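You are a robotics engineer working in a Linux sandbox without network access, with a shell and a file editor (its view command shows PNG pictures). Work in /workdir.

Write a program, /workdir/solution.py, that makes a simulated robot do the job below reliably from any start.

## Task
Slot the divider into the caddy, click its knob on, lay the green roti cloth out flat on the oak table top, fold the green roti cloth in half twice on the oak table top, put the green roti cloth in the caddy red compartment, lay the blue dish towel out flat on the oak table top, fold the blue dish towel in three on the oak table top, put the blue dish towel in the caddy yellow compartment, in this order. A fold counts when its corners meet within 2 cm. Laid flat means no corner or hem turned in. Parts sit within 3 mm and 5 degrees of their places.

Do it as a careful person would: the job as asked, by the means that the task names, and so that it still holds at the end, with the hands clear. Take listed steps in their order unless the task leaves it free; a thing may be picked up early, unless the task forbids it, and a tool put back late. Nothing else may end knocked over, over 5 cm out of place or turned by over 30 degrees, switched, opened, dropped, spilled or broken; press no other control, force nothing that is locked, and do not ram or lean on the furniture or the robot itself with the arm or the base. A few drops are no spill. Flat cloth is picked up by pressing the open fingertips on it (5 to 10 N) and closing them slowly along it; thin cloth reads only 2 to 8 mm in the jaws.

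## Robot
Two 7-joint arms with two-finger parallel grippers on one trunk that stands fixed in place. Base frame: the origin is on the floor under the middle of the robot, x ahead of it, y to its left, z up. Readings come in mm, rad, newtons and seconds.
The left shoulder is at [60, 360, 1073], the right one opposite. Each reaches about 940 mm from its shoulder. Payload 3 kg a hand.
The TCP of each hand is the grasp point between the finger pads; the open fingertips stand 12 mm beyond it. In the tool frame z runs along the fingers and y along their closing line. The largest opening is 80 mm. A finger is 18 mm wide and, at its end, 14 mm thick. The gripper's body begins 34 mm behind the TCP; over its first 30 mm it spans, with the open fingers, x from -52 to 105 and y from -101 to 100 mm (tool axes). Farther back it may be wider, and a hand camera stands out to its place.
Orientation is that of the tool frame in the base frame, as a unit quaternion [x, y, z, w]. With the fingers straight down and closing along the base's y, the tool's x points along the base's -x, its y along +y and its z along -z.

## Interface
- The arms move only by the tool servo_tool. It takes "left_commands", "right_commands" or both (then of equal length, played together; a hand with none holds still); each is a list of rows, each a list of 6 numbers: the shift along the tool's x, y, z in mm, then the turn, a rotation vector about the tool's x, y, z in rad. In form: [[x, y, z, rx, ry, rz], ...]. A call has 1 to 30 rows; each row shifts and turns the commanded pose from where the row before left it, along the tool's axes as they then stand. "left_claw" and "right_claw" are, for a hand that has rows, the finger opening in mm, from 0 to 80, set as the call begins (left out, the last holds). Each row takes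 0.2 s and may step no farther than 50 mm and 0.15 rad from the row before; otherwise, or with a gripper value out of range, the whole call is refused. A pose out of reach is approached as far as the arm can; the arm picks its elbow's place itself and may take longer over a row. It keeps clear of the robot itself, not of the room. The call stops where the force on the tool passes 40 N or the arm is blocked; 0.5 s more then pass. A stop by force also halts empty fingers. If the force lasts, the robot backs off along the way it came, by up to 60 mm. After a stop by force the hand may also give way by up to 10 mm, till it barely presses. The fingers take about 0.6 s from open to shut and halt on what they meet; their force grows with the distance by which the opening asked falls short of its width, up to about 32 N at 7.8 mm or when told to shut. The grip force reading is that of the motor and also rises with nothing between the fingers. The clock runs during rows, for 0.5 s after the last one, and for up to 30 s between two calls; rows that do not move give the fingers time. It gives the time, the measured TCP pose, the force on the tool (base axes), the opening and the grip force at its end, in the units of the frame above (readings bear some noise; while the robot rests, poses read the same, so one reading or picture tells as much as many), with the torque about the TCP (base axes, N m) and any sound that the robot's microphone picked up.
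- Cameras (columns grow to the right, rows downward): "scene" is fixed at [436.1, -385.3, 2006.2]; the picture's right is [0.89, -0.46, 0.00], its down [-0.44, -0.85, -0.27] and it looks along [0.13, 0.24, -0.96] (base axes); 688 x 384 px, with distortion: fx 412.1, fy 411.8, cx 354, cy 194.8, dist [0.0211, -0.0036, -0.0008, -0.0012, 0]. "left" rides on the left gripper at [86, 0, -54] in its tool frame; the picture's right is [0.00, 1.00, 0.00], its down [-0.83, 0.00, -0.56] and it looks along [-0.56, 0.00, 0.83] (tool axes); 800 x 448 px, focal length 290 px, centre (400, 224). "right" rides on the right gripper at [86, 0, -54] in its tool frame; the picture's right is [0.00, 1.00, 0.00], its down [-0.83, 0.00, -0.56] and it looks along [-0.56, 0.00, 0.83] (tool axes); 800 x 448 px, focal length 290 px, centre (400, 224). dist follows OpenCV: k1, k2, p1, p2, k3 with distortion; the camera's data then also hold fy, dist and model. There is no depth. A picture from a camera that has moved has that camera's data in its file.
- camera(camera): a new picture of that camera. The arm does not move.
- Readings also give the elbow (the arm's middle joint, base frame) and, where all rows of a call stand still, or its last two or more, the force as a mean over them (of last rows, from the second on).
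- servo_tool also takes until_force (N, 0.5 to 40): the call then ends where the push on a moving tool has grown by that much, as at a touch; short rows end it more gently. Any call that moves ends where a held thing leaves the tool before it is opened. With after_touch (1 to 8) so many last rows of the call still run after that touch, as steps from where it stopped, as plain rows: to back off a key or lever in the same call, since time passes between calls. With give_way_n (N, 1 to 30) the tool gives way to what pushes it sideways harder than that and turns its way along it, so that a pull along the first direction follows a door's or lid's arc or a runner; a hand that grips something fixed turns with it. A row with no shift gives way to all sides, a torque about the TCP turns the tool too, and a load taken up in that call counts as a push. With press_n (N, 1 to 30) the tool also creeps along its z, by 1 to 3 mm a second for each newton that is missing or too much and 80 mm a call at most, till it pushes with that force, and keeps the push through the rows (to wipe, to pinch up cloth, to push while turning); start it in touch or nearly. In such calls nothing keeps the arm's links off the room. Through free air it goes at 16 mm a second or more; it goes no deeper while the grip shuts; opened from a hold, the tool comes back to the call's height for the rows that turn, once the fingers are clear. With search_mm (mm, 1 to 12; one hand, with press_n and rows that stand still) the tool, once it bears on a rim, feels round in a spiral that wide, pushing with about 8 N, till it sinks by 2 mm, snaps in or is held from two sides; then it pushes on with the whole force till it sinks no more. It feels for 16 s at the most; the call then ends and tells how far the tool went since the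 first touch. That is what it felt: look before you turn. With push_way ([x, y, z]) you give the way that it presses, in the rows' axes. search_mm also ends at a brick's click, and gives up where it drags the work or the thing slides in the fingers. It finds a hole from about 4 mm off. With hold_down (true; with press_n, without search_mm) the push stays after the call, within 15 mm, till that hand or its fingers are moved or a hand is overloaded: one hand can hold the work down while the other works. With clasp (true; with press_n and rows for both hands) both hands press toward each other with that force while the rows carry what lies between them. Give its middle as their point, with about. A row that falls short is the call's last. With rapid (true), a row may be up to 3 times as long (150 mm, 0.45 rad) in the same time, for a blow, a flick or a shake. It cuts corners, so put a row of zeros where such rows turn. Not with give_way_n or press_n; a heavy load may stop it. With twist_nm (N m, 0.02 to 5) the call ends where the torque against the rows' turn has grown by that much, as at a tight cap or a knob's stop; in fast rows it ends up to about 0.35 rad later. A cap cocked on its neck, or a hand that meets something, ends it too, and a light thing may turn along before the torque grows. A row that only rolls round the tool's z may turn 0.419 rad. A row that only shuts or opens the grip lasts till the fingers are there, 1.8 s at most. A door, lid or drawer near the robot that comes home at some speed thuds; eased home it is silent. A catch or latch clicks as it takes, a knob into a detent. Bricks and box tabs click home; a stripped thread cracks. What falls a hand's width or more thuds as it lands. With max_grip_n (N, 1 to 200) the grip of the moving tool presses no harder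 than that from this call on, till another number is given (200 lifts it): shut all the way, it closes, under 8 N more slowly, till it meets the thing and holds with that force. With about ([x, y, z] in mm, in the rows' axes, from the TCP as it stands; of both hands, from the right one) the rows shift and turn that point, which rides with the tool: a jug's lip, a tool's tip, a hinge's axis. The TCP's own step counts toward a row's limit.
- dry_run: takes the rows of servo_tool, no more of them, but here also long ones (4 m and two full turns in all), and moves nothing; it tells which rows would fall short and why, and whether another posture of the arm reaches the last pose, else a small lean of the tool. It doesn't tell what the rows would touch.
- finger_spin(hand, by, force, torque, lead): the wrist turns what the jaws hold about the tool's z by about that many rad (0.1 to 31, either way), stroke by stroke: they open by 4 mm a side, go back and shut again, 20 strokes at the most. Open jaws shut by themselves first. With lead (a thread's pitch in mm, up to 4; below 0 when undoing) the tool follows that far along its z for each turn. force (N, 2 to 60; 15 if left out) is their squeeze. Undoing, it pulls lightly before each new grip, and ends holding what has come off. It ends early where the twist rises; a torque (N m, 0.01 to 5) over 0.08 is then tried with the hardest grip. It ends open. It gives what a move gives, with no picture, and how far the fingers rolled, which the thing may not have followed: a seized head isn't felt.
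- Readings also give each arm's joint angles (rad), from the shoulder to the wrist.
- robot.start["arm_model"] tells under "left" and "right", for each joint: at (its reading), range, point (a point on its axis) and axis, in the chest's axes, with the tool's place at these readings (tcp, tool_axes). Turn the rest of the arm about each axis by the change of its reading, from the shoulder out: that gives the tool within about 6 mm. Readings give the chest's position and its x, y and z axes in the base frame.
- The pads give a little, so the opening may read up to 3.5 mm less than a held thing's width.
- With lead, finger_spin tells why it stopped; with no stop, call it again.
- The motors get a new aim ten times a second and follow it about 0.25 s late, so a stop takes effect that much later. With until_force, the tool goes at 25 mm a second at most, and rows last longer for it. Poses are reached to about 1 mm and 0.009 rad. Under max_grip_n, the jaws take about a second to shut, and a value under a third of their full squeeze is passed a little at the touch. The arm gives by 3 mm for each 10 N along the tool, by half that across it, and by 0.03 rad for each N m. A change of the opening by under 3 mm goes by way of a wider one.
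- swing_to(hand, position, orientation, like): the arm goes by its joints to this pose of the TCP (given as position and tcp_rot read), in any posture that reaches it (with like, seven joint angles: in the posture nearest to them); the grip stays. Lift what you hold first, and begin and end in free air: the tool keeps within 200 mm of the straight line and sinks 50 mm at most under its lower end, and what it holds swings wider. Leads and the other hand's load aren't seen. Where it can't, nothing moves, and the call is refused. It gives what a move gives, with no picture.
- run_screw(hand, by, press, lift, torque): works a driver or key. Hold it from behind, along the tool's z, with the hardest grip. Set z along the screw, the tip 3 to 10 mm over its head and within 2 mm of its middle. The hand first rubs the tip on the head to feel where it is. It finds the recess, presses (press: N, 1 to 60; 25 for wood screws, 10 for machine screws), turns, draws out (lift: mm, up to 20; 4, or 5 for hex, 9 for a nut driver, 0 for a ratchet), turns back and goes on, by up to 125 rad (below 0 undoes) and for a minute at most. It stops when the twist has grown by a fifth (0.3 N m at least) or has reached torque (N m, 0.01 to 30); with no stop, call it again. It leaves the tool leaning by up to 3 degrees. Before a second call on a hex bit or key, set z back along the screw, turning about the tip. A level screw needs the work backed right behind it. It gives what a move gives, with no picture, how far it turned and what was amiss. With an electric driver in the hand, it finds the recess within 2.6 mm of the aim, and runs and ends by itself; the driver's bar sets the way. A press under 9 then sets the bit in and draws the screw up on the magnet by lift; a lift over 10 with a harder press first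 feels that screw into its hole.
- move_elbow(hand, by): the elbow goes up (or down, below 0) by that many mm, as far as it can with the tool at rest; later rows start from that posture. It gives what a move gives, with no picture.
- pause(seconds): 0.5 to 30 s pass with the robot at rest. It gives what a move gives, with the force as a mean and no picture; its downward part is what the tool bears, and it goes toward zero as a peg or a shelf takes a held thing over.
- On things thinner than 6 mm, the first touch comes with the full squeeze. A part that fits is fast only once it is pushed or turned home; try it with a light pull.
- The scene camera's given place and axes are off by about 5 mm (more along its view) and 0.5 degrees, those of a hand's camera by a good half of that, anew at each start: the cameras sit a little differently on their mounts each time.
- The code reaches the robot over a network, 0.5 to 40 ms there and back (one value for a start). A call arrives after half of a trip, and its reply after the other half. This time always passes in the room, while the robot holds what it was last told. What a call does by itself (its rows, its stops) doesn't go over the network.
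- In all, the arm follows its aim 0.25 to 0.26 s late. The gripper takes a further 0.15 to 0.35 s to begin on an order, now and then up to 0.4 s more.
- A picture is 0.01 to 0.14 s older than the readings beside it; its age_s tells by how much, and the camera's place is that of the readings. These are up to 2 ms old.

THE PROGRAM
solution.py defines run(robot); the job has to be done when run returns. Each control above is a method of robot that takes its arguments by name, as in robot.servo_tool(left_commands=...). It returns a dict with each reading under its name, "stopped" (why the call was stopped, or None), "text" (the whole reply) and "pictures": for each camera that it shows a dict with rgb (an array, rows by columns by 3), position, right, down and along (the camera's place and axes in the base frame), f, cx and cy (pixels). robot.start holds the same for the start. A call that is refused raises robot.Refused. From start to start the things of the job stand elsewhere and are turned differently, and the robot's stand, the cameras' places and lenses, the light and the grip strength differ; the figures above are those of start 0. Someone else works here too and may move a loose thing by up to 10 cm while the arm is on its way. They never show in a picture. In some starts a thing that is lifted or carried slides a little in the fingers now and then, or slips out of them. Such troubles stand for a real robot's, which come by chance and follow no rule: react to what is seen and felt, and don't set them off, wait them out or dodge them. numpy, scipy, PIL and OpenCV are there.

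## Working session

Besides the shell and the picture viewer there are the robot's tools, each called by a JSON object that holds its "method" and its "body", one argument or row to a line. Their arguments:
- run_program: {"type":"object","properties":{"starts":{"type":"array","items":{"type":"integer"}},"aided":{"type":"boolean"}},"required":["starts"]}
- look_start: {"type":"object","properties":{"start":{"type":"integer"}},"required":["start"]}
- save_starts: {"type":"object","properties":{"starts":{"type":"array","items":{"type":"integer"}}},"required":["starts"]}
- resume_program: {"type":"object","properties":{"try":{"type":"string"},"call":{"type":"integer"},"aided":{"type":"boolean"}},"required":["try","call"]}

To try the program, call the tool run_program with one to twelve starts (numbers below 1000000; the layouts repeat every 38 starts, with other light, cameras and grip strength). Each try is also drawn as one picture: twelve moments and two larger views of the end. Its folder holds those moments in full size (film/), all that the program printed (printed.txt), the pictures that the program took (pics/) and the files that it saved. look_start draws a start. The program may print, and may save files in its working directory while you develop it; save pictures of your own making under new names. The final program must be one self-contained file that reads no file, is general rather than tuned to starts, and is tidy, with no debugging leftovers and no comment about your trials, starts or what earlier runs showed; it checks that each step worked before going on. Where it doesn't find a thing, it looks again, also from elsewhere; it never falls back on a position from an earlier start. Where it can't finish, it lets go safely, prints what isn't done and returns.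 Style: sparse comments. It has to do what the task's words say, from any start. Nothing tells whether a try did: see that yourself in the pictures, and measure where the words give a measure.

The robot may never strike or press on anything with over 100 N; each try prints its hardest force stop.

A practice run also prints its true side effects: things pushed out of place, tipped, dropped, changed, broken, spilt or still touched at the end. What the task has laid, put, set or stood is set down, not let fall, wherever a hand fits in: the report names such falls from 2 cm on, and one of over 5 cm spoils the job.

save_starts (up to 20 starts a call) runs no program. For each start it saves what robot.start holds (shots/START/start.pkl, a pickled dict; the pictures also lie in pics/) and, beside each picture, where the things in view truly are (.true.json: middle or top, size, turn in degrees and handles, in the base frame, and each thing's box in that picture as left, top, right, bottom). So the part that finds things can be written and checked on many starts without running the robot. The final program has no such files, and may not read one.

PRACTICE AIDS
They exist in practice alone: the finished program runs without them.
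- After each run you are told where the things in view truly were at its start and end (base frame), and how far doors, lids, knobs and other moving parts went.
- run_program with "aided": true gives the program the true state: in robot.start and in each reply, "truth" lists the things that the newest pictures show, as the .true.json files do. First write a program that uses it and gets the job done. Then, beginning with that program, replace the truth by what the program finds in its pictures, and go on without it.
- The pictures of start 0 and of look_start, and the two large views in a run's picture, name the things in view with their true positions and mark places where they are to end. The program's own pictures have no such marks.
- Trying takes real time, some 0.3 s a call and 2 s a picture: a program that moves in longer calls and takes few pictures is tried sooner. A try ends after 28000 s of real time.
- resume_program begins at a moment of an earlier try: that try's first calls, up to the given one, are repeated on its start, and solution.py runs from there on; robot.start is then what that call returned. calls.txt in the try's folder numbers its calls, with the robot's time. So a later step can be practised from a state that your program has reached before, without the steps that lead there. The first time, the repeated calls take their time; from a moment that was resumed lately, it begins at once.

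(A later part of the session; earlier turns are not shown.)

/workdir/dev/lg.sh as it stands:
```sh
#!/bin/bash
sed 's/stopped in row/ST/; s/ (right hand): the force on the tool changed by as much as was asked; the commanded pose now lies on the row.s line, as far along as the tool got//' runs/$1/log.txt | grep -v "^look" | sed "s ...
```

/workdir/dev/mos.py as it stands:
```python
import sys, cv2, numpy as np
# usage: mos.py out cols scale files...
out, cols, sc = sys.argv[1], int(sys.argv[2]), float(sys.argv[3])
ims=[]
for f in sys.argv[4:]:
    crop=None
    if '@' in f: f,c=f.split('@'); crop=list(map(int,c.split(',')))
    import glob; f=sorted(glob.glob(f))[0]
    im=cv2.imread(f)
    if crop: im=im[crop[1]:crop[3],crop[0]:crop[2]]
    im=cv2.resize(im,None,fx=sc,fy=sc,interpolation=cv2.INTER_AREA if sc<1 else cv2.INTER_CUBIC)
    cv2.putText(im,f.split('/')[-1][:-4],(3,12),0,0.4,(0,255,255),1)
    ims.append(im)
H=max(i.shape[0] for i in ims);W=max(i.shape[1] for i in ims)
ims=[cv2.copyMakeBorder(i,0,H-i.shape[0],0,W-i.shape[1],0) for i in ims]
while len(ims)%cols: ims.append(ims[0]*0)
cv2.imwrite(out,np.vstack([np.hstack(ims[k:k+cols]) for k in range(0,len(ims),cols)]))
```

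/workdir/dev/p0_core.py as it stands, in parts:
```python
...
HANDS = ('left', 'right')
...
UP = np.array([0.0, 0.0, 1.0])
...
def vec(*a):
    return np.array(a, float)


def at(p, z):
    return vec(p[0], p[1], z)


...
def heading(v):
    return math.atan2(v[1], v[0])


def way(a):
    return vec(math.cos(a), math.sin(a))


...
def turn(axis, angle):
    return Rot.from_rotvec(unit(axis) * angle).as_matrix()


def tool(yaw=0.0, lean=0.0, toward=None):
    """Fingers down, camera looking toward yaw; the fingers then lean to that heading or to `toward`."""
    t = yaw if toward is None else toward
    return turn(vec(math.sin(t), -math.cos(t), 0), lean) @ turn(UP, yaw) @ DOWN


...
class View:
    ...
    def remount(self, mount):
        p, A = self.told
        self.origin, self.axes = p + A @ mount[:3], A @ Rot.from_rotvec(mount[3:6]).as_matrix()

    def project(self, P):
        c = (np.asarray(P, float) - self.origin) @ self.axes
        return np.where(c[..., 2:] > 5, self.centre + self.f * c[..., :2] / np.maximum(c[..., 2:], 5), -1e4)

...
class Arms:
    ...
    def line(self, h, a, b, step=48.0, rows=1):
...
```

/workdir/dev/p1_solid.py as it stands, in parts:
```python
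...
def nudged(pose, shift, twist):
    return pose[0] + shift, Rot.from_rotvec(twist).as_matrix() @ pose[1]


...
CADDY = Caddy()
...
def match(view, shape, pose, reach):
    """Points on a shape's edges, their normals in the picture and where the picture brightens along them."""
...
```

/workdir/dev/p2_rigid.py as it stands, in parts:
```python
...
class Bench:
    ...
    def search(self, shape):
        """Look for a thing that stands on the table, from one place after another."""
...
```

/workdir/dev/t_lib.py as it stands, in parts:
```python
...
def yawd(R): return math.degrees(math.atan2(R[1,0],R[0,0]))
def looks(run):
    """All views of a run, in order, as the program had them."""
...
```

{"method": "run_program", "body": {
  "starts": [26,29,11,28,9,18,4,3],
  "aided": true
}}

```text
start 26: the program ran to its end; ended at 579 s after 297 calls; force stops 1, the hardest at 40 N; side effects: none; picture: runs/018_start26/film.png
truly, at the start (base frame, mm): caddy divider middle [680.0, -259.0, 767.0], turned 22.0 degrees; divider knob middle [545.0, 29.0, 742.0], turned -40.0 degrees; green roti cloth middle [371.0, 301.0, 745.0]; oak table top top [580.0, -50.0, 730.0], turned -90.0 degrees; caddy red compartment top [430.0, -467.0, 736.0], turned -90.0 degrees; blue dish towel middle [682.0, 216.0, 746.0]; caddy yellow compartment top [430.0, -280.0, 736.0], turned -90.0 degrees; divider holder middle [680.0, -259.0, 741.0], turned -68.0 degrees; linen caddy middle [430.0, -378.0, 755.0], turned -90.0 degrees
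truly, at the end (base frame, mm): caddy divider middle [430.0, -386.0, 774.0], turned -91.0 degrees; divider knob middle [428.0, -387.0, 806.0], turned -80.0 degrees; green roti cloth middle [459.0, -484.0, 743.0]; oak table top top [580.0, -50.0, 730.0], turned -90.0 degrees; caddy red compartment top [429.0, -483.0, 736.0], turned -91.0 degrees; blue dish towel middle [431.0, -287.0, 746.0]; caddy yellow compartment top [431.0, -296.0, 736.0], turned -91.0 degrees; linen caddy middle [430.0, -393.0, 755.0], turned -91.0 degrees; turmeric cup middle [525.0, 625.0, 753.0], turned -90.0 degrees; divider holder middle [681.0, -259.0, 741.0], turned -68.0 degrees; saffron cup middle [610.0, 625.0, 753.0], turned -90.0 degrees; cumin cup middle [610.0, 705.0, 753.0], turned -90.0 degrees
rigid 67 onel onel | 35 hem | 63 hem | 83 290 285 283 290 d9 hem | 81 279 286 278 291 d7 hem | 82 277 289 281 294 d8 hem | 83 284 289 287 288 d7 [2.1, 2.0] half 286 143 295 145 d6 [2.3, 2.8] quarter 146 149 157 150 d13 [2.7] stowed 140 125 151 147 d11 TROUBLE stopped in row 6 (right hand): the force on the tool passed its limit at 40 N (the readings are from after the stop); the commanded pose is now the measured one
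397
| 36 onel MISS | 36 onel MISS | 37 onel | 43 hem | 68 hem | 97 253 385 249 385 d7 [2.9, 3.1] thirds 263 134 255 129 d5 duo [3.8, 3.3] stowed 248 166 264 166 d2 579 real 1945

start 29: the program ran to its end; ended at 533 s after 265 calls; force stops 2, the hardest at 40 N; side effects: linen caddy tipped; linen caddy on the floor; linen caddy is still touched; picture: runs/018_start29/film.png
truly, at the start (base frame, mm): caddy divider middle [901.0, -133.0, 767.0], turned 22.0 degrees; divider knob middle [792.0, -43.0, 742.0], turned -105.0 degrees; green roti cloth middle [577.0, 400.0, 749.0]; oak table top top [780.0, 0.0, 730.0], turned -90.0 degrees; caddy red compartment top [630.0, -417.0, 736.0], turned -90.0 degrees; blue dish towel middle [860.0, 339.0, 747.0]; caddy yellow compartment top [630.0, -230.0, 736.0], turned -90.0 degrees; linen caddy middle [630.0, -328.0, 755.0], turned -90.0 degrees
truly, at the end (base frame, mm): caddy divider middle [635.0, -321.0, 761.0], turned -89.0 degrees; divider knob middle [792.0, -43.0, 742.0], turned -105.0 degrees; green roti cloth middle [672.0, -418.0, 736.0]; oak table top top [780.0, 0.0, 730.0], turned -90.0 degrees; caddy red compartment top [182.0, -196.0, 112.0], turned -112.0 degrees; blue dish towel middle [611.0, -232.0, 735.0]; divider holder middle [910.0, -128.0, 741.0], turned -68.0 degrees
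TROUBLE the caddy is lost from sight
onel onel | 39 skew | 35 hem | 31 onel | 42 skew | 54 hem | 82 286 291 283 287 d4 [1.9, 1.9] half 282 148 294 138 d5 [3.0, 2.2] quarter 143 149 173 152 d22 [3.3] stowed 153 144 152 159 d16 344
| 39 onel | 35 skew | 58 skew | 74 hem | 97 257 379 251 381 d8 [3.2, 2.6] thirds 262 127 265 134 d6 solo [3.9] stowed 255 126 254 130 d5 533 real 1829

start 11: the program ran to its end; ended at 580 s after 299 calls; force stops 4, the hardest at 40 N; side effects: none; picture: runs/018_start11/film.png
truly, at the start (base frame, mm): caddy divider middle [796.0, -308.0, 767.0], turned -14.0 degrees; divider knob middle [683.0, -179.0, 742.0], turned -165.0 degrees; green roti cloth middle [513.0, 256.0, 743.0]; oak table top top [680.0, -100.0, 730.0], turned -90.0 degrees; caddy red compartment top [530.0, -517.0, 736.0], turned -90.0 degrees; blue dish towel middle [800.0, 188.0, 749.0]; caddy yellow compartment top [530.0, -330.0, 736.0], turned -90.0 degrees; linen caddy middle [530.0, -428.0, 755.0], turned -90.0 degrees; chilli cup middle [540.0, 575.0, 753.0], turned -90.0 degrees
truly, at the end (base frame, mm): caddy divider middle [529.0, -420.0, 767.0], turned -90.0 degrees; divider knob middle [529.0, -420.0, 799.0], turned 178.0 degrees; green roti cloth middle [565.0, -525.0, 743.0]; oak table top top [680.0, -100.0, 730.0], turned -90.0 degrees; caddy red compartment top [530.0, -518.0, 736.0], turned -90.0 degrees; blue dish towel middle [523.0, -322.0, 744.0]; caddy yellow compartment top [530.0, -331.0, 736.0], turned -90.0 degrees; linen caddy middle [530.0, -429.0, 755.0], turned -90.0 degrees; chilli cup middle [540.0, 575.0, 753.0], turned -90.0 degrees; turmeric cup middle [625.0, 575.0, 753.0], turned -90.0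 degrees; divider holder middle [795.0, -308.0, 741.0], turned -104.0 degrees; nigella cup middle [540.0, 655.0, 753.0], turned -90.0 degrees; sumac cup middle [625.0, 655.0, 753.0], turned -90.0 degrees; saffron cup middle [710.0, 575.0, 753.0], turned -90.0 degrees; cumin cup middle [710.0, 655.0, 753.0], turned -90.0 degrees; salt cup middle [625.0, 735.0, 753.0], turned -90.0 degrees
rigid 71 onel onel | 28 MISS hem | 29 hem | 35 skew | 36 hem | 75 286 268 261 277 d5 hem | 82 282 292 282 291 d12 hem | 84 287 294 289 291 d5 [2.3, 2.4] half 294 146 298 138 d5 [3.2, 3.1] quarter 142 150 171 144 d17 [2.6] stowed 134 148 150 149 d19 TROUBLE stopped in row 6 (right hand): the force on the tool passed its limit at 40 N (the readings are from after the stop); the commanded pose is now the measured one
428
| 37 onel | 43 skew | 86 247 403 238 327 d26 hem | 98 255 381 258 385 d6 [3.0, 2.8] thirds 265 134 258 130 d6 solo [3.6] stowed 226 175 270 110 d14 580 real 1907

start 28: the program ran to its end; ended at 753 s after 375 calls; force stops 1, the hardest at 40 N; side effects: none; picture: runs/018_start28/film.png
truly, at the start (base frame, mm): caddy divider middle [814.0, -372.0, 767.0], turned 1.0 degrees; divider knob middle [690.0, -70.0, 742.0], turned -137.0 degrees; green roti cloth middle [476.0, 225.0, 748.0]; oak table top top [680.0, -100.0, 730.0], turned -90.0 degrees; caddy red compartment top [530.0, -517.0, 736.0], turned -90.0 degrees; blue dish towel middle [737.0, 137.0, 748.0]; caddy yellow compartment top [530.0, -330.0, 736.0], turned -90.0 degrees; linen caddy middle [530.0, -428.0, 755.0], turned -90.0 degrees; turmeric cup middle [625.0, 575.0, 753.0], turned -90.0 degrees; chilli cup middle [540.0, 575.0, 753.0], turned -90.0 degrees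; saffron cup middle [710.0, 575.0, 753.0], turned -90.0 degrees
truly, at the end (base frame, mm): caddy divider middle [531.0, -439.0, 781.0], turned -91.0 degrees; divider knob middle [533.0, -440.0, 813.0], turned -163.0 degrees; green roti cloth middle [562.0, -535.0, 741.0]; oak table top top [680.0, -100.0, 730.0], turned -90.0 degrees; caddy red compartment top [529.0, -536.0, 736.0], turned -91.0 degrees; blue dish towel middle [532.0, -373.0, 740.0]; caddy yellow compartment top [531.0, -349.0, 736.0], turned -91.0 degrees; linen caddy middle [530.0, -447.0, 755.0], turned -91.0 degrees; chilli cup middle [540.0, 575.0, 753.0], turned -90.0 degrees; turmeric cup middle [625.0, 575.0, 753.0], turned -90.0 degrees; nigella cup middle [540.0, 655.0, 753.0], turned -90.0 degrees; divider holder middle [814.0, -372.0, 741.0], turned -89.0 degrees; sumac cup middle [625.0, 655.0, 753.0], turned -90.0 degrees; saffron cup middle [710.0, 575.0, 753.0], turned -90.0 degrees; cardamom cup middle [540.0, 735.0, 753.0], turned -90.0 degrees; cumin cup middle [710.0, 655.0, 753.0], turned -90.0 degrees
rigid 74 onel onel | 28 hem | 36 hem | 34 skew | 34 onel | 32 skew | 33 hem | 73 298 288 245 247 d12 hem | 82 283 293 276 291 d6 hem | 81 279 291 278 292 d7 hem | 85 289 292 289 292 d7 [3.2, 4.9] half 293 159 311 138 d14 [3.3, 2.8] quarter 152 143 159 174 d18 [3.4] stowed 150 147 149 156 d9 TROUBLE stopped in row 6 (right hand): the force on the tool passed its limit at 40 N (the readings are from after the stop); the commanded pose is now the measured one
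537
| 38 onel | 51 skew | 62 hem | 87 350 255 344 246 d13 hem | 91 347 253 360 259 d6 hem | 98 386 254 379 257 d4 [2.5, 2.9] thirds 135 259 129 261 d8 duo [3.5, 4.0] stowed 255 105 273 106 d8 753 real 2500

start 9: the program ran to its end; ended at 621 s after 328 calls; force stops 3, the hardest at 40 N; side effects: none; picture: runs/018_start9/film.png
truly, at the start (base frame, mm): caddy divider middle [839.0, -167.0, 767.0], turned -11.0 degrees; divider knob middle [749.0, -45.0, 742.0], turned -82.0 degrees; green roti cloth middle [525.0, 403.0, 749.0]; oak table top top [730.0, 50.0, 730.0], turned -90.0 degrees; caddy red compartment top [580.0, -367.0, 736.0], turned -90.0 degrees; blue dish towel middle [785.0, 248.0, 749.0]; caddy yellow compartment top [580.0, -180.0, 736.0], turned -90.0 degrees; linen caddy middle [580.0, -278.0, 755.0], turned -90.0 degrees
truly, at the end (base frame, mm): caddy divider middle [581.0, -270.0, 767.0], turned -90.0 degrees; divider knob middle [581.0, -270.0, 799.0], turned -107.0 degrees; green roti cloth middle [615.0, -364.0, 740.0]; oak table top top [730.0, 50.0, 730.0], turned -90.0 degrees; caddy red compartment top [581.0, -367.0, 736.0], turned -90.0 degrees; blue dish towel middle [609.0, -185.0, 742.0]; caddy yellow compartment top [581.0, -180.0, 736.0], turned -90.0 degrees; linen caddy middle [581.0, -278.0, 755.0], turned -90.0 degrees; divider holder middle [840.0, -167.0, 741.0], turned -102.0 degrees; chilli cup middle [590.0, 725.0, 753.0], turned -90.0 degrees; turmeric cup middle [675.0, 725.0, 753.0], turned -90.0 degrees; nigella cup middle [590.0, 805.0, 753.0], turned -90.0 degrees; saffron cup middle [760.0, 725.0, 753.0], turned -90.0 degrees
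rigid 67 onel onel | 28 MISS skew | 26 onel | 24 skew | 52 hem | 79 272 283 278 287 d4 hem | 81 290 292 278 274 d3 hem | 85 292 295 290 286 d4 [2.1, 2.3] half 288 145 294 146 d5 [3.4, 2.8] quarter 146 146 157 149 d5 [4.9] 405
| 41 onel | 44 skew | 61 hem | 96 374 252 385 254 d12 hem | 99 379 255 387 258 d5 [2.1, 2.6] thirds 129 261 131 261 d6 solo [9.2] MISS [11.2] MISS [6.6] stowed 246 122 243 130 d3 621 real 2066

start 18: the program ran to its end; ended at 1026 s after 484 calls; force stops 3, the hardest at 40 N; side effects: none; picture: runs/018_start18/film.png
truly, at the start (base frame, mm): caddy divider middle [768.0, -88.0, 767.0], turned 10.0 degrees; divider knob middle [765.0, 128.0, 742.0], turned -86.0 degrees; green roti cloth middle [492.0, 385.0, 748.0]; oak table top top [680.0, 50.0, 730.0], turned -90.0 degrees; caddy red compartment top [530.0, -367.0, 736.0], turned -90.0 degrees; blue dish towel middle [803.0, 318.0, 748.0]; caddy yellow compartment top [530.0, -180.0, 736.0], turned -90.0 degrees; linen caddy middle [530.0, -278.0, 755.0], turned -90.0 degrees; divider holder middle [768.0, -88.0, 741.0], turned -80.0 degrees; chilli cup middle [540.0, 725.0, 753.0], turned -90.0 degrees; turmeric cup middle [625.0, 725.0, 753.0], turned -90.0 degrees
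truly, at the end (base frame, mm): caddy divider middle [537.0, -274.0, 789.0], turned -91.0 degrees; green roti cloth middle [758.0, 324.0, 736.0]; oak table top top [680.0, 50.0, 730.0], turned -90.0 degrees; caddy red compartment top [529.0, -370.0, 736.0], turned -90.0 degrees; blue dish towel middle [579.0, 249.0, 735.0]; caddy yellow compartment top [530.0, -183.0, 736.0], turned -90.0 degrees; linen caddy middle [529.0, -280.0, 755.0], turned -90.0 degrees; chilli cup middle [540.0, 725.0, 753.0], turned -90.0 degrees; turmeric cup middle [625.0, 725.0, 753.0], turned -90.0 degrees; saffron cup middle [710.0, 725.0, 753.0], turned -90.0 degrees; nigella cup middle [540.0, 805.0, 753.0], turned -90.0 degrees; sumac cup middle [625.0, 805.0, 753.0], turned -90.0 degrees
RETRY RETRY RETRY RETRY RETRY RETRY AGAIN TROUBLE it is not standing anywhere in sight
onel onel onel onel | 42 skew | 49 hem | 83 281 293 290 290 d10 hem | 82 287 280 281 296 d7 hem | 76 256 281 271 294 d5 hem | 76 283 274 290 254 d6 hem | 81 279 277 289 291 d7 hem | 78 273 279 278 287 d10 hem | 81 284 280 283 293 d9 hem | 79 279 285 278 286 d13 onel | 36 skew | 52 hem TROUBLE it would not lie flat
626
| 35 onel | 44 skew | 60 hem | 96 380 260 370 250 d6 MISS hem | 93 358 262 372 250 d12 hem | 93 355 262 374 247 d7 hem | 86 343 238 370 254 d39 hem | 85 351 260 350 228 d21 hem | 90 348 258 357 247 d8 hem | 95 372 260 379 247 d4 MISS hem | 92 371 255 361 250 d7 hem | 95 372 257 367 254 d7 hem TROUBLE it would not lie flat
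1026 real 3336

start 4: the program ran to its end; ended at 672 s after 343 calls; force stops 2, the hardest at 40 N; side effects: none; picture: runs/018_start4/film.png
truly, at the start (base frame, mm): caddy divider middle [688.0, -251.0, 767.0], turned 4.0 degrees; divider knob middle [891.0, -215.0, 742.0], turned 141.0 degrees; green roti cloth middle [405.0, 388.0, 747.0]; oak table top top [630.0, 0.0, 730.0], turned -90.0 degrees; blue dish towel middle [793.0, 269.0, 747.0]; caddy yellow compartment top [480.0, -230.0, 736.0], turned -90.0 degrees; divider holder middle [688.0, -251.0, 741.0], turned -86.0 degrees; linen caddy middle [480.0, -328.0, 755.0], turned -90.0 degrees
truly, at the end (base frame, mm): caddy divider middle [482.0, -318.0, 767.0], turned -90.0 degrees; divider knob middle [482.0, -318.0, 799.0], turned 131.0 degrees; green roti cloth middle [561.0, 196.0, 734.0]; oak table top top [630.0, 0.0, 730.0], turned -90.0 degrees; caddy red compartment top [481.0, -417.0, 736.0], turned -90.0 degrees; blue dish towel middle [449.0, 175.0, 740.0]; caddy yellow compartment top [481.0, -230.0, 736.0], turned -90.0 degrees; linen caddy middle [481.0, -327.0, 755.0], turned -90.0 degrees; chilli cup middle [490.0, 675.0, 753.0], turned -90.0 degrees; turmeric cup middle [575.0, 675.0, 753.0], turned -90.0 degrees; divider holder middle [688.0, -251.0, 741.0], turned -86.0 degrees; saffron cup middle [660.0, 675.0, 753.0], turned -90.0 degrees; sumac cup middle [575.0, 755.0, 753.0], turned -90.0 degrees; cumin cup middle [660.0, 755.0, 753.0], turned -90.0 degrees
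RETRY RETRY rigid 76 onel onel | 36 skew | 46 hem | 83 283 293 284 291 d4 [2.4, 1.9] TROUBLE a pose was out of reach
257
| 42 onel | 33 skew | 57 skew | 86 237 301 273 391 d11 hem | 97 383 249 382 259 d15 hem | 98 377 254 387 258 d18 hem | 98 378 257 384 258 d11 hem | 98 383 254 384 259 d14 hem | 98 380 256 385 259 d16 hem | 97 387 254 376 257 d13 hem | 96 251 385 253 377 d19 hem | 99 260 384 251 386 d9 onel TROUBLE it would not lie flat
672 real 2394

start 3: the program ran to its end; ended at 631 s after 321 calls; force stops 2, the hardest at 40 N; side effects: none; picture: runs/018_start3/film.png
truly, at the start (base frame, mm): caddy divider middle [824.0, -290.0, 767.0], turned 1.0 degrees; divider knob middle [891.0, -233.0, 742.0], turned -30.0 degrees; green roti cloth middle [514.0, 340.0, 749.0]; oak table top top [730.0, -50.0, 730.0], turned -90.0 degrees; caddy red compartment top [580.0, -467.0, 736.0], turned -90.0 degrees; blue dish towel middle [775.0, 154.0, 747.0]; caddy yellow compartment top [580.0, -280.0, 736.0], turned -90.0 degrees; linen caddy middle [580.0, -378.0, 755.0], turned -90.0 degrees; divider holder middle [824.0, -290.0, 741.0], turned -89.0 degrees
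truly, at the end (base frame, mm): caddy divider middle [578.0, -371.0, 767.0], turned -90.0 degrees; divider knob middle [578.0, -371.0, 799.0], turned -38.0 degrees; green roti cloth middle [621.0, -471.0, 741.0]; oak table top top [730.0, -50.0, 730.0], turned -90.0 degrees; caddy red compartment top [578.0, -469.0, 736.0], turned -90.0 degrees; blue dish towel middle [581.0, -272.0, 745.0]; caddy yellow compartment top [578.0, -282.0, 736.0], turned -90.0 degrees; linen caddy middle [578.0, -379.0, 755.0], turned -90.0 degrees; divider holder middle [824.0, -290.0, 741.0], turned -89.0 degrees; chilli cup middle [590.0, 625.0, 753.0], turned -90.0 degrees; turmeric cup middle [675.0, 625.0, 753.0], turned -90.0 degrees; saffron cup middle [760.0, 625.0, 753.0], turned -90.0 degrees; cumin cup middle [760.0, 705.0, 753.0], turned -90.0 degrees
RETRY RETRY rigid 81 onel onel onel | 35 skew | 46 skew | 29 skew | 24 onel | 30 skew | 76 258 288 265 291 d6 hem | 83 283 286 281 297 d6 [2.2, 2.1] half 299 136 296 144 d7 [2.6, 2.6] quarter 150 149 150 158 d14 [4.3] stowed 150 159 151 147 d16 TROUBLE stopped in row 6 (right hand): the force on the tool passed its limit at 40 N (the readings are from after the stop); the commanded pose is now the measured one
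470
| 46 onel | 47 skew | 63 hem | 99 385 256 386 257 d7 [2.8, 3.0] thirds 131 263 132 265 d6 solo [5.8] stowed 236 117 268 172 d16 631 real 2188
```

```bash
cd /workdir; dev/lg.sh 018_start29 230 | grep -v "true\|mine" | head -24; head -50 runs/018_start29/calls.txt | cut -c1-150 | tail -32; ls runs/018_start29/pics | grep png | head -22 | tr '\n' ' '
```

```text
find caddy 100.0 [635.2, -330.2, 727.4]
caddy [630.9, -328.1, 730.2] -1.8 99.3 [3.3, 3.5, -7.3, -0.0, -0.1, 0.3] [1.3, -2.8, -4.3, 0.1, 0.1, 0.3]
sighted
sighted (100, [793.4, -46.2, 742.7])
sighted
sighted
sighted
sighted
sighted (81, [902.2, -134.8, 760.7])
close [9016.0, -1355.7, 7607.3] 78.6
close [9011.9, -1350.4, 7607.3] 62.7
gripped t 23.1 [] ('r', [874.0, -64.2, 786.9], [0.4, -0.4, 8.8], 7.5)
lifted t 24.4 [] ('r', [857.7, -67.3, 802.9], [-0.6, 0.5, -0.3], 7.4)
refit [6407.6, -3474.8, 7302.3] -2.0 12.5
refit [6362.7, -3251.1, 7302.3] 17.8 5.9
press t 49.2 [] ('r', [479.8, -419.4, 960.1], [0.2, 0.1, 0.3], 41.6)
pinch t 55.6 [] ('r', [479.9, -419.4, 960.1], [-0.4, 0.1, 0.1], 41.6)
widths 42 [4.3]
laid t 65.3 [] ('r', [479.8, -419.5, 960.1], [0.6, -0.7, -0.6], 41.6)
press t 78.8 [] ('r', [479.7, -419.4, 960.1], [-0.5, -1.0, -0.7], 41.7)
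pinch t 80.7 [] ('r', [479.8, -419.4, 960.1], [0.9, -0.6, -0.3], 41.7)
widths 42 [7.0]
laid t 92.6 [] ('r', [479.8, -419.5, 960.0], [-0.6, -0.1, 0.5], 41.7)
survey green 39266 [161.6, 354.6, 161.6, 354.6] [99.0, 99.0, 99.0, 99.0] [(0, 123), (743, 112)] [(0, 0.54), (393, 0.0), (432, 0.0), (743, 0.07)]
19 25.6 s servo_tool
20 30.1 s servo_tool
21 30.1 s camera
22 32.7 s servo_tool
23 32.7 s camera
24 34.5 s servo_tool
25 34.5 s camera
26 38.1 s servo_tool
27 38.1 s camera
28 39.6 s servo_tool
29 45.8 s servo_tool
30 46.7 s servo_tool
31 47.9 s servo_tool
32 49.2 s servo_tool
33 55.6 s servo_tool
34 60.9 s servo_tool
35 61.8 s servo_tool
36 65.3 s servo_tool
37 67.2 s servo_tool
38 71.0 s servo_tool
39 71.0 s camera
40 72.4 s servo_tool
41 75.3 s servo_tool
42 76.2 s servo_tool
43 77.5 s servo_tool
44 78.8 s servo_tool
45 80.7 s servo_tool
46 87.4 s servo_tool
47 88.3 s servo_tool
48 92.6 s servo_tool
49 93.9 s servo_tool
50 100.0 s servo_tool
000_left.png 000_right.png 000_scene.png 002_right.png 003_left.png 006_left.png 007_right.png 009_left.png 010_right.png 013_right.png 015_right.png 025_left.png 027_left.png 029_left.png 032_left.png 048_left.png 065_left.png 067_left.png 085_left.png 103_left.png 117_left.png 134_left.png 
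```

```bash
cd /workdir; f=$(ls runs/018_start29/pics/*.png | grep -v 000_ | sed -n '7,15p'); python dev/mos.py view/a.png 3 0.75 $f
```

```text
(no output)
```

View /workdir/view/a.png

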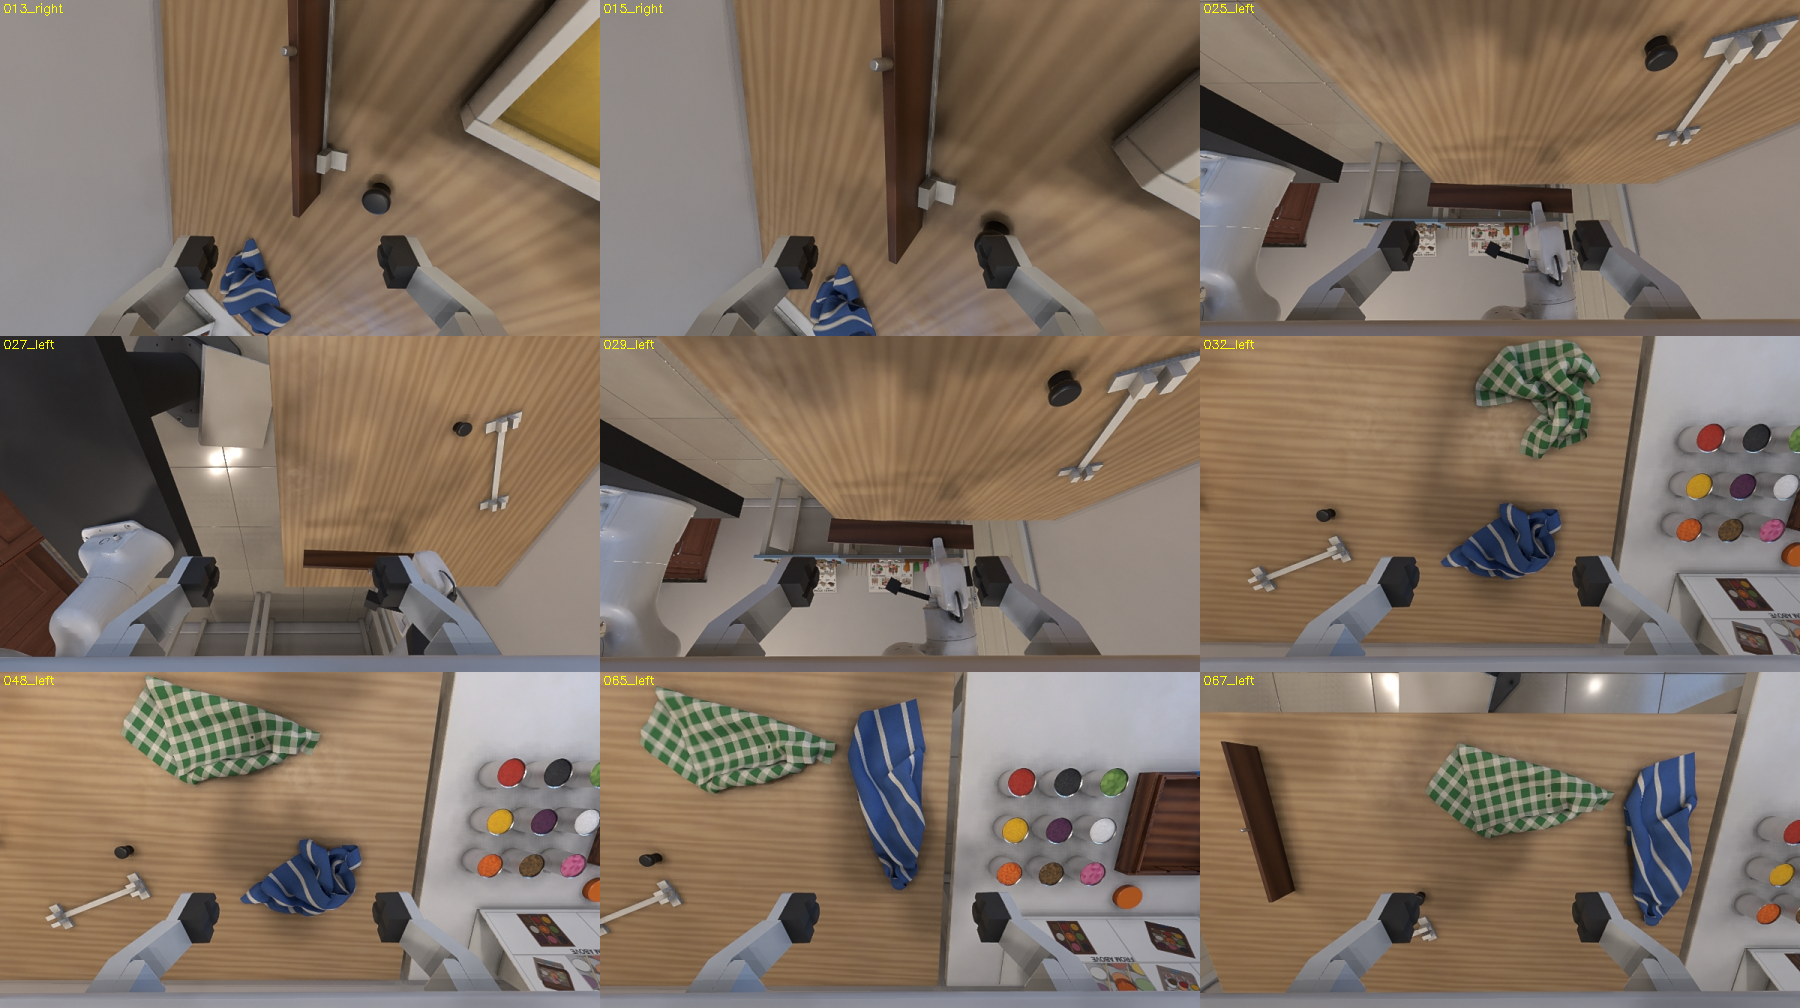

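```bash
cd /workdir; ls runs/018_start29/film | tr '\n' ' '; head -24 runs/018_start29/calls.txt | tr '\n' ';'; python dev/mos.py view/a.png 3 0.75 runs/018_start29/pics/002_right.png runs/018_start29/pics/006_left.png runs/018_start29/pics/007_right.png runs/018_start29/pics/009_left.png runs/018_start29/pics/010_right.png runs/018_start29/pics/013_right.png; grep -n "AGAIN\|RETRY" runs/016_start67/printed.txt; cat runs/018_start29/log.txt | head -30 | cut -c1-250
```

```text
00_0s.png 01_30s.png 02_61s.png 03_87s.png 04_113s.png 05_141s.png 06_179s.png 07_225s.png 08_283s.png 09_358s.png 10_446s.png 11_533s.png 1 1.4 s servo_tool;2 1.4 s camera;3 2.5 s camera;4 6.2 s servo_tool;5 6.2 s camera;6 6.3 s camera;7 9.8 s servo_tool;8 9.9 s camera;9 9.9 s camera;10 16.6 s servo_tool;11 16.6 s camera;12 17.9 s servo_tool;13 17.9 s camera;14 19.6 s servo_tool;15 21.3 s servo_tool;16 22.0 s servo_tool;17 23.1 s servo_tool;18 24.4 s servo_tool;19 25.6 s servo_tool;20 30.1 s servo_tool;21 30.1 s camera;22 32.7 s servo_tool;23 32.7 s camera;24 34.5 s servo_tool;look 1 right
find caddy 100.0 [635.2, -330.2, 727.4]
look 2 left
look 3 left
look 4 right
look 5 left
look 6 right
caddy [630.9, -328.1, 730.2] -1.8 99.3 [3.3, 3.5, -7.3, -0.0, -0.1, 0.3] [1.3, -2.8, -4.3, 0.1, 0.1, 0.3]
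sighted
sighted (100, [793.4, -46.2, 742.7])
sighted
sighted
sighted
sighted
sighted (81, [902.2, -134.8, 760.7])
look 7 right
close [9016.0, -1355.7, 7607.3] 78.6
   true near caddy divider [901.0, -133.0, 767.0] 22.0 0 [736.0, 798.0]
   true near divider knob [792.0, -43.0, 742.0] -105.0 0 [730.0, 755.0]
   true near divider holder [901.0, -133.0, 741.0] -68.0 0 [730.0, 752.0]
   true near linen caddy [630.0, -328.0, 755.0] -90.0 0 [730.0, 780.0]
   mine near [901.6, -135.6, 760.7] 112.4
look 8 right
close [9011.9, -1350.4, 7607.3] 62.7
   true near caddy divider [901.0, -133.0, 767.0] 22.0 0 [736.0, 798.0]
   true near divider knob [792.0, -43.0, 742.0] -105.0 0 [730.0, 755.0]
   true near divider holder [901.0, -133.0, 741.0] -68.0 0 [730.0, 752.0]
   true near linen caddy [630.0, -328.0, 755.0] -90.0 0 [730.0, 780.0]
   mine near [901.2, -135.0, 760.7] 112.0
gripped t 23.1 [] ('l', [500.4, 439.8, 980.2], [0.0, -0.1, 0.4], 79.9) ('r', [874.0, -64.2, 786.9], [0.4, -0.4, 8.8], 7.5)
```

View /workdir/runs/018_start29/film.png

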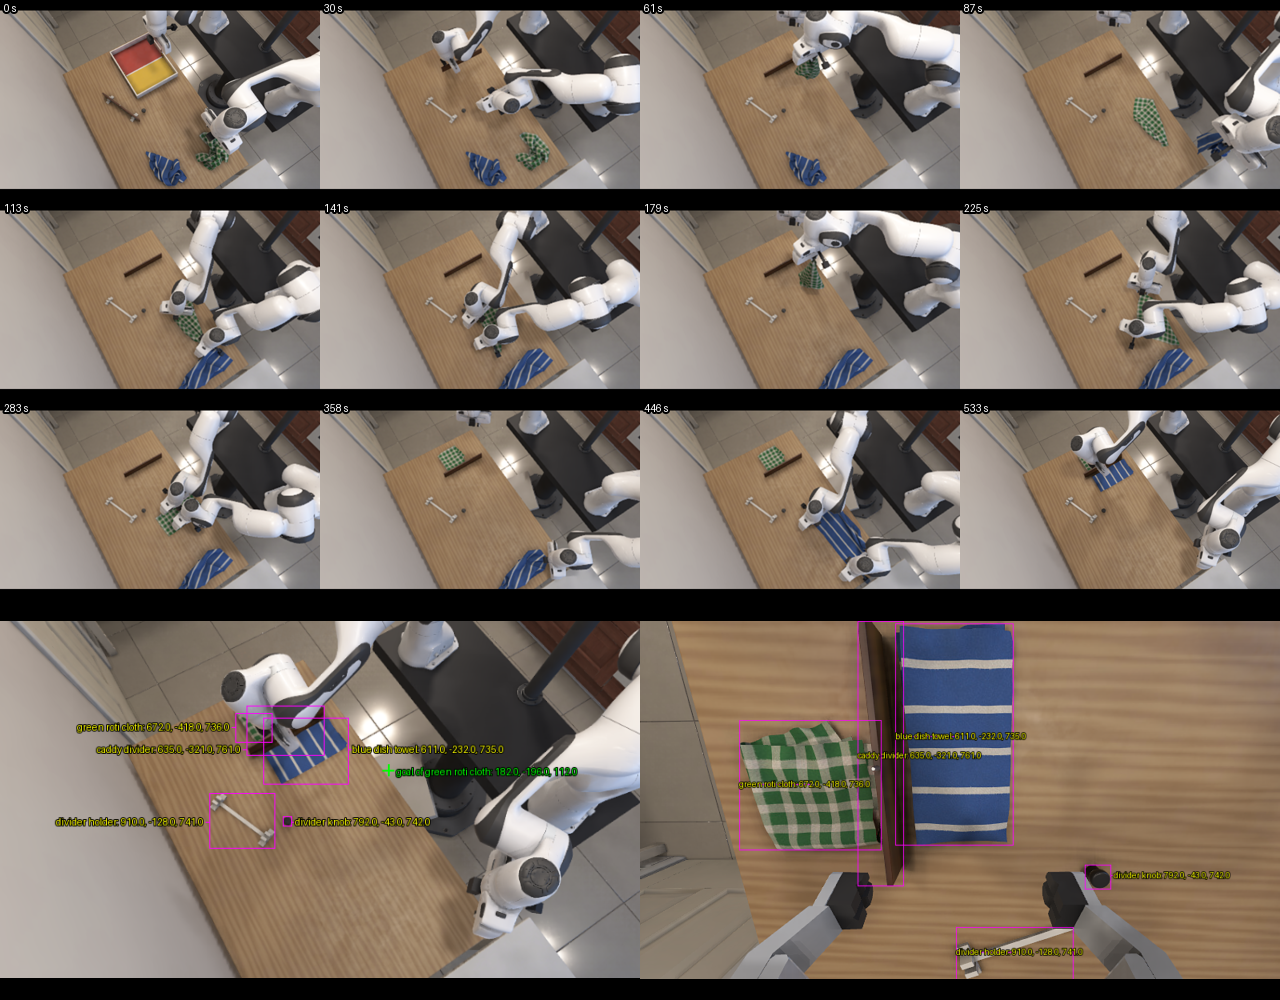

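```bash
cd /workdir; cat > /tmp/t2.py <<'E'
exec(open('/workdir/dev/t_lib.py').read())
class A(Arms):
    def __init__(s): s.shoulder={'right':vec(60,-360,1073)}
a=A(); al=at(way(math.radians(112)),0); R=turn(al,-0.65)@tool(heading(al))
p=vec(874,-64,787)-60*R[:,2]; p[2]=865
for q,S in a.line('right',(p,R),(vec(706,-320,836),tool(0))): print(q, q+S@vec(221,0,40))
E
python /tmp/t2.py; dev/lg.sh 018_start18 170 | head -75 | grep -v "holder\|knob\|linen"
```

```text
[831.94 -92.75 863.19] [ 914.86 -295.83  814.97]
[ 823.54 -107.9   861.38] [ 882.08 -315.53  798.88]
[ 815.15 -123.05  859.56] [ 847.7  -332.43  785.1 ]
[ 806.75 -138.2   857.75] [ 812.23 -346.44  773.81]
[ 798.35 -153.35  855.94] [ 776.21 -357.55  765.09]
[ 789.96 -168.5   854.12] [ 740.19 -365.74  758.94]
[ 781.56 -183.65  852.31] [ 704.71 -371.08  755.32]
[ 773.17 -198.8   850.5 ] [ 670.32 -373.64  754.09]
[ 764.77 -213.95  848.69] [ 637.52 -373.58  755.05]
[ 756.37 -229.1   846.88] [ 606.78 -371.06  757.94]
[ 747.98 -244.25  845.06] [ 578.53 -366.33  762.44]
[ 739.58 -259.4   843.25] [ 553.14 -359.64  768.22]
[ 731.19 -274.55  841.44] [ 530.89 -351.31  774.87]
[ 722.79 -289.7   839.62] [ 512.04 -341.68  782.  ]
[ 714.4  -304.85  837.81] [ 496.71 -331.11  789.18]
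[ 706. -320.  836.] [ 485. -320.  796.]
find caddy 100.0 [527.4, -276.4, 731.6]
caddy [530.4, -278.3, 729.1] -9.3 97.4 [3.0, -0.7, 2.7, -0.0, -0.5, 1.0] [2.0, 1.1, 3.0, -0.0, -0.6, 0.9]
sighted (100, [770.7, 121.4, 741.6])
sighted
sighted
sighted
sighted (93, [761.5, -93.0, 759.6])
close [7680.7, -918.4, 7596.5] 71.3
   true near caddy divider [768.0, -88.0, 767.0] 10.0 0 [736.0, 798.0]
   mine near [768.1, -91.8, 759.6] 98.9
close [7678.1, -919.4, 7596.5] 72.5
   true near caddy divider [768.0, -88.0, 767.0] 10.0 0 [736.0, 798.0]
   mine near [767.8, -91.9, 759.6] 98.7
gripped t 23.3 [] ('r', [768.1, -91.3, 774.4], [0.3, 1.0, -0.4], 7.7)
lifted t 24.4 [] ('r', [767.5, -92.9, 802.0], [-0.6, 0.2, -1.3], 7.7)
refit [5307.8, -2780.3, 7291.5] -12.6 67.0
in hand [-23.6, 0.0, 177.9] moved [-28.7, 0.0, 30.3] [-0.0, -7.8, 0.0] 56.8
   true held caddy divider [534.0, -271.0, 830.0] -91.0 0 [799.0, 861.0]
   mine held [533.4, -270.6, 819.4] -0.7
dipped t 35.3 [] ('r', [526.7, -271.7, 814.2], [-0.9, -0.3, 2.1], 7.7)
level t 39.3 [] ('r', [528.1, -272.1, 805.5], [-0.8, -1.8, 0.6], 7.7)
refit [5297.0, -2780.5, 7291.5] -12.7 70.7
in hand [-24.7, 0.0, 141.6] moved [-1.1, 0.0, -36.2] [-0.0, -58.4, -0.0] 60.8
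   true held caddy divider [532.0, -272.0, 799.0] -91.0 5 [755.0, 843.0]
   mine held [530.3, -272.2, 791.3] -1.2
ends [-26.9, 3.8]
refit [5297.8, -2786.3, 7291.5] -12.4 67.2
in hand [-44.4, 0.0, 166.1] moved [-19.7, 0.0, 24.4] [-0.0, 1.9, 0.0] 55.1
   true held caddy divider [531.0, -271.0, 829.0] -92.0 1 [796.0, 861.0]
   mine held [529.7, -271.2, 819.2] -1.5
dipped t 46.6 [] ('r', [524.8, -272.1, 812.4], [-1.3, -0.9, 0.5], 7.7)
level t 50.5 [] ('r', [527.3, -272.7, 804.5], [-0.1, -1.0, 0.5], 7.7)
refit [5299.2, -2787.5, 7291.5] -12.3 70.1
in hand [-40.2, 0.0, 133.2] moved [4.2, 0.0, -32.8] [-0.0, -65.1, 0.0] 55.7
   true held caddy divider [531.0, -273.0, 798.0] -91.0 5 [753.0, 842.0]
   mine held [529.7, -272.8, 790.8] -1.3
ends [-28.6, 4.5]
refit [5296.4, -2780.4, 7291.5] -13.5 64.8
in hand [-61.5, 0.0, 164.3] moved [-21.2, 0.0, 31.0] [0.0, -1.1, 0.0] 81.2
   true held caddy divider [533.0, -270.0, 826.0] -92.0 1 [793.0, 859.0]
   mine held [531.8, -270.2, 816.0] -1.6
dipped t 57.7 [] ('r', [526.2, -272.6, 812.5], [-0.1, 0.5, 0.0], 7.7)
level t 61.6 [] ('r', [527.0, -272.3, 805.4], [0.1, -1.9, 1.1], 7.7)
refit [5297.9, -2782.6, 7291.5] -12.4 68.9
in hand [-61.4, 0.0, 132.1] moved [0.0, -0.0, -32.2] [-0.0, -63.3, 0.0] 59.7
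   true held caddy divider [531.0, -272.0, 798.0] -91.0 5 [754.0, 842.0]
   mine held [529.9, -272.4, 791.1] -1.2
ends [-27.4, 3.9]
refit [5299.4, -2775.8, 7291.5] -13.3 66.0
in hand [-88.8, 0.0, 161.2] moved [-27.4, 0.0, 29.1] [-0.0, -0.6, 0.0] 54.0
   true held caddy divider [530.0, -273.0, 829.0] -91.0 1 [795.0, 863.0]
```

```bash
cd /workdir; cat > /tmp/t3.py <<'E'
exec(open('/workdir/dev/t_lib.py').read())
import os,re
def align2(views, shape, place, spread, reaches, w):
    x = np.zeros(len(spread))
    for reach in reaches:
        pose = place(x)
        marks = [match(view, shape, pose, reach) for view in views]
        def misfit(x):
            p, R = place(x)
            d=np.concatenate([((view.project(p + P @ R.T) - uv) * normal).sum(1) for view, (P, normal, uv, _) in zip(views, marks)])
            return d
        def cost(x):
            d=misfit(x); c=reach/6
            return np.r_[d/np.sqrt(1+np.abs(d)/c), w*x/spread]
        x = optimize.least_squares(cost, x, x_scale=spread, max_nfev=15).x
    d=misfit(x)
    return place(x), (np.abs(d)<1.2).sum()/sum(m[3] for m in marks), np.median(abs(d))
for run in sorted(os.listdir('/workdir/runs')):
    if not run.startswith(('017','018')): continue
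    log=open(f'/workdir/runs/{run}/log.txt').read()
    m=re.search(r'^caddy \[(.*?)\] (\S+)',log,re.M)
    if not m: continue
    vs=looks(run)[:6]; views={h:[v for v in vs if v.hand==h] for h in HANDS}
    c=np.array(eval(m.group(1))); true=vec(round((c[0]-30)/50)*50+30, round((c[1]+28)/50)*50-28,730)
    rough=(at(c+(2,-2,0),730),turn(UP,0.005))
    out=[run,m.group(2)]
    for w in (0.5,2,4):
        mount={}
        def place(x):
            for h, mt in zip(HANDS, (x[4:10], x[10:])):
                mount[h]=mt
                for view in views[h]: view.remount(mt)
            return nudged(rough, x[:3], UP * x[3])
        spread = np.r_[10, 10, 0.3, 0.03, np.tile(np.repeat([3, 0.005], 3), 2)]
        pose,share,med=align2(views['left'][1:]+views['right'],CADDY,place,spread,(16,10,6,4,2.5),w)
        out+=['|',(pose[0]-true).round(1),round(yawd(pose[1]),2),round(med,2)]
    print(*out)
E
time python /tmp/t3.py
```

```text
017_start11 -2.8 | [ 0.3  0.6 -0.3] -0.28 0.2 | [ 0.4  0.6 -0. ] -0.14 0.2 | [ 0.5  0.6 -0. ] -0.04 0.23
017_start60 -0.7 | [-0.3  0.   0.5] -0.05 0.13 | [-0.3  0.1  0. ] -0.03 0.13 | [-0.2  0.1 -0. ] 0.0 0.15
017_start64 -0.0 | [ 0.2  0.3 -0.2] -0.0 0.14 | [ 0.2  0.3 -0. ] -0.06 0.14 | [0.2 0.3 0. ] -0.09 0.14
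017_start69 -5.0 | [-0.5 -0.8 -1.9] -0.52 0.22 | [-0.5 -0.9 -0.3] -0.3 0.26 | [-0.4 -0.9 -0.1] -0.2 0.31
017_start7 -1.7 | [ 0.7  0.1 -0.3] -0.11 0.13 | [0.6 0.  0. ] 0.09 0.14 | [ 0.5 -0.   0. ] 0.17 0.16
018_start11 -2.1 | [ 0.3  0.5 -0.1] -0.22 0.18 | [ 0.4  0.5 -0. ] -0.11 0.18 | [0.5 0.5 0. ] -0.04 0.2
018_start18 -9.3 | [ 0.3 -0.4 -0.5] -0.77 0.21 | [ 0.2 -0.3 -0.1] -0.24 0.25 | [ 0.1 -0.3 -0. ] 0.01 0.25
018_start26 -0.2 | [-0.5  0.6 -0.5] -0.02 0.13 | [-0.5  0.5 -0.1] 0.06 0.14 | [-0.5  0.5  0. ] 0.09 0.15
018_start28 -0.3 | [-0.  -0.1  0.2] -0.01 0.14 | [ 0.  -0.1 -0. ] 0.15 0.15 | [-0.  -0.2 -0. ] 0.24 0.19
018_start29 -1.8 | [ 0.9 -0.   0.1] -0.15 0.13 | [ 0.8  0.  -0.1] -0.02 0.14 | [ 0.8  0.  -0.1] 0.06 0.16
018_start3 1.8 | [-0.4  0.5 -0.2] 0.19 0.23 | [-0.4  0.5  0. ] 0.1 0.24 | [-0.4  0.4  0. ] 0.04 0.25
018_start4 0.3 | [-0.4  0.   1.4] 0.08 0.19 | [-0.4  0.1  0.2] 0.12 0.21 | [-0.4  0.2  0. ] 0.14 0.23
018_start9 -0.9 | [ 0.4 -0.1  0.4] -0.09 0.16 | [ 0.4 -0.1  0.1] -0.12 0.17 | [ 0.4 -0.1  0. ] -0.15 0.19
real	0m55.064s
user	1m27.037s
sys	0m1.371s
```

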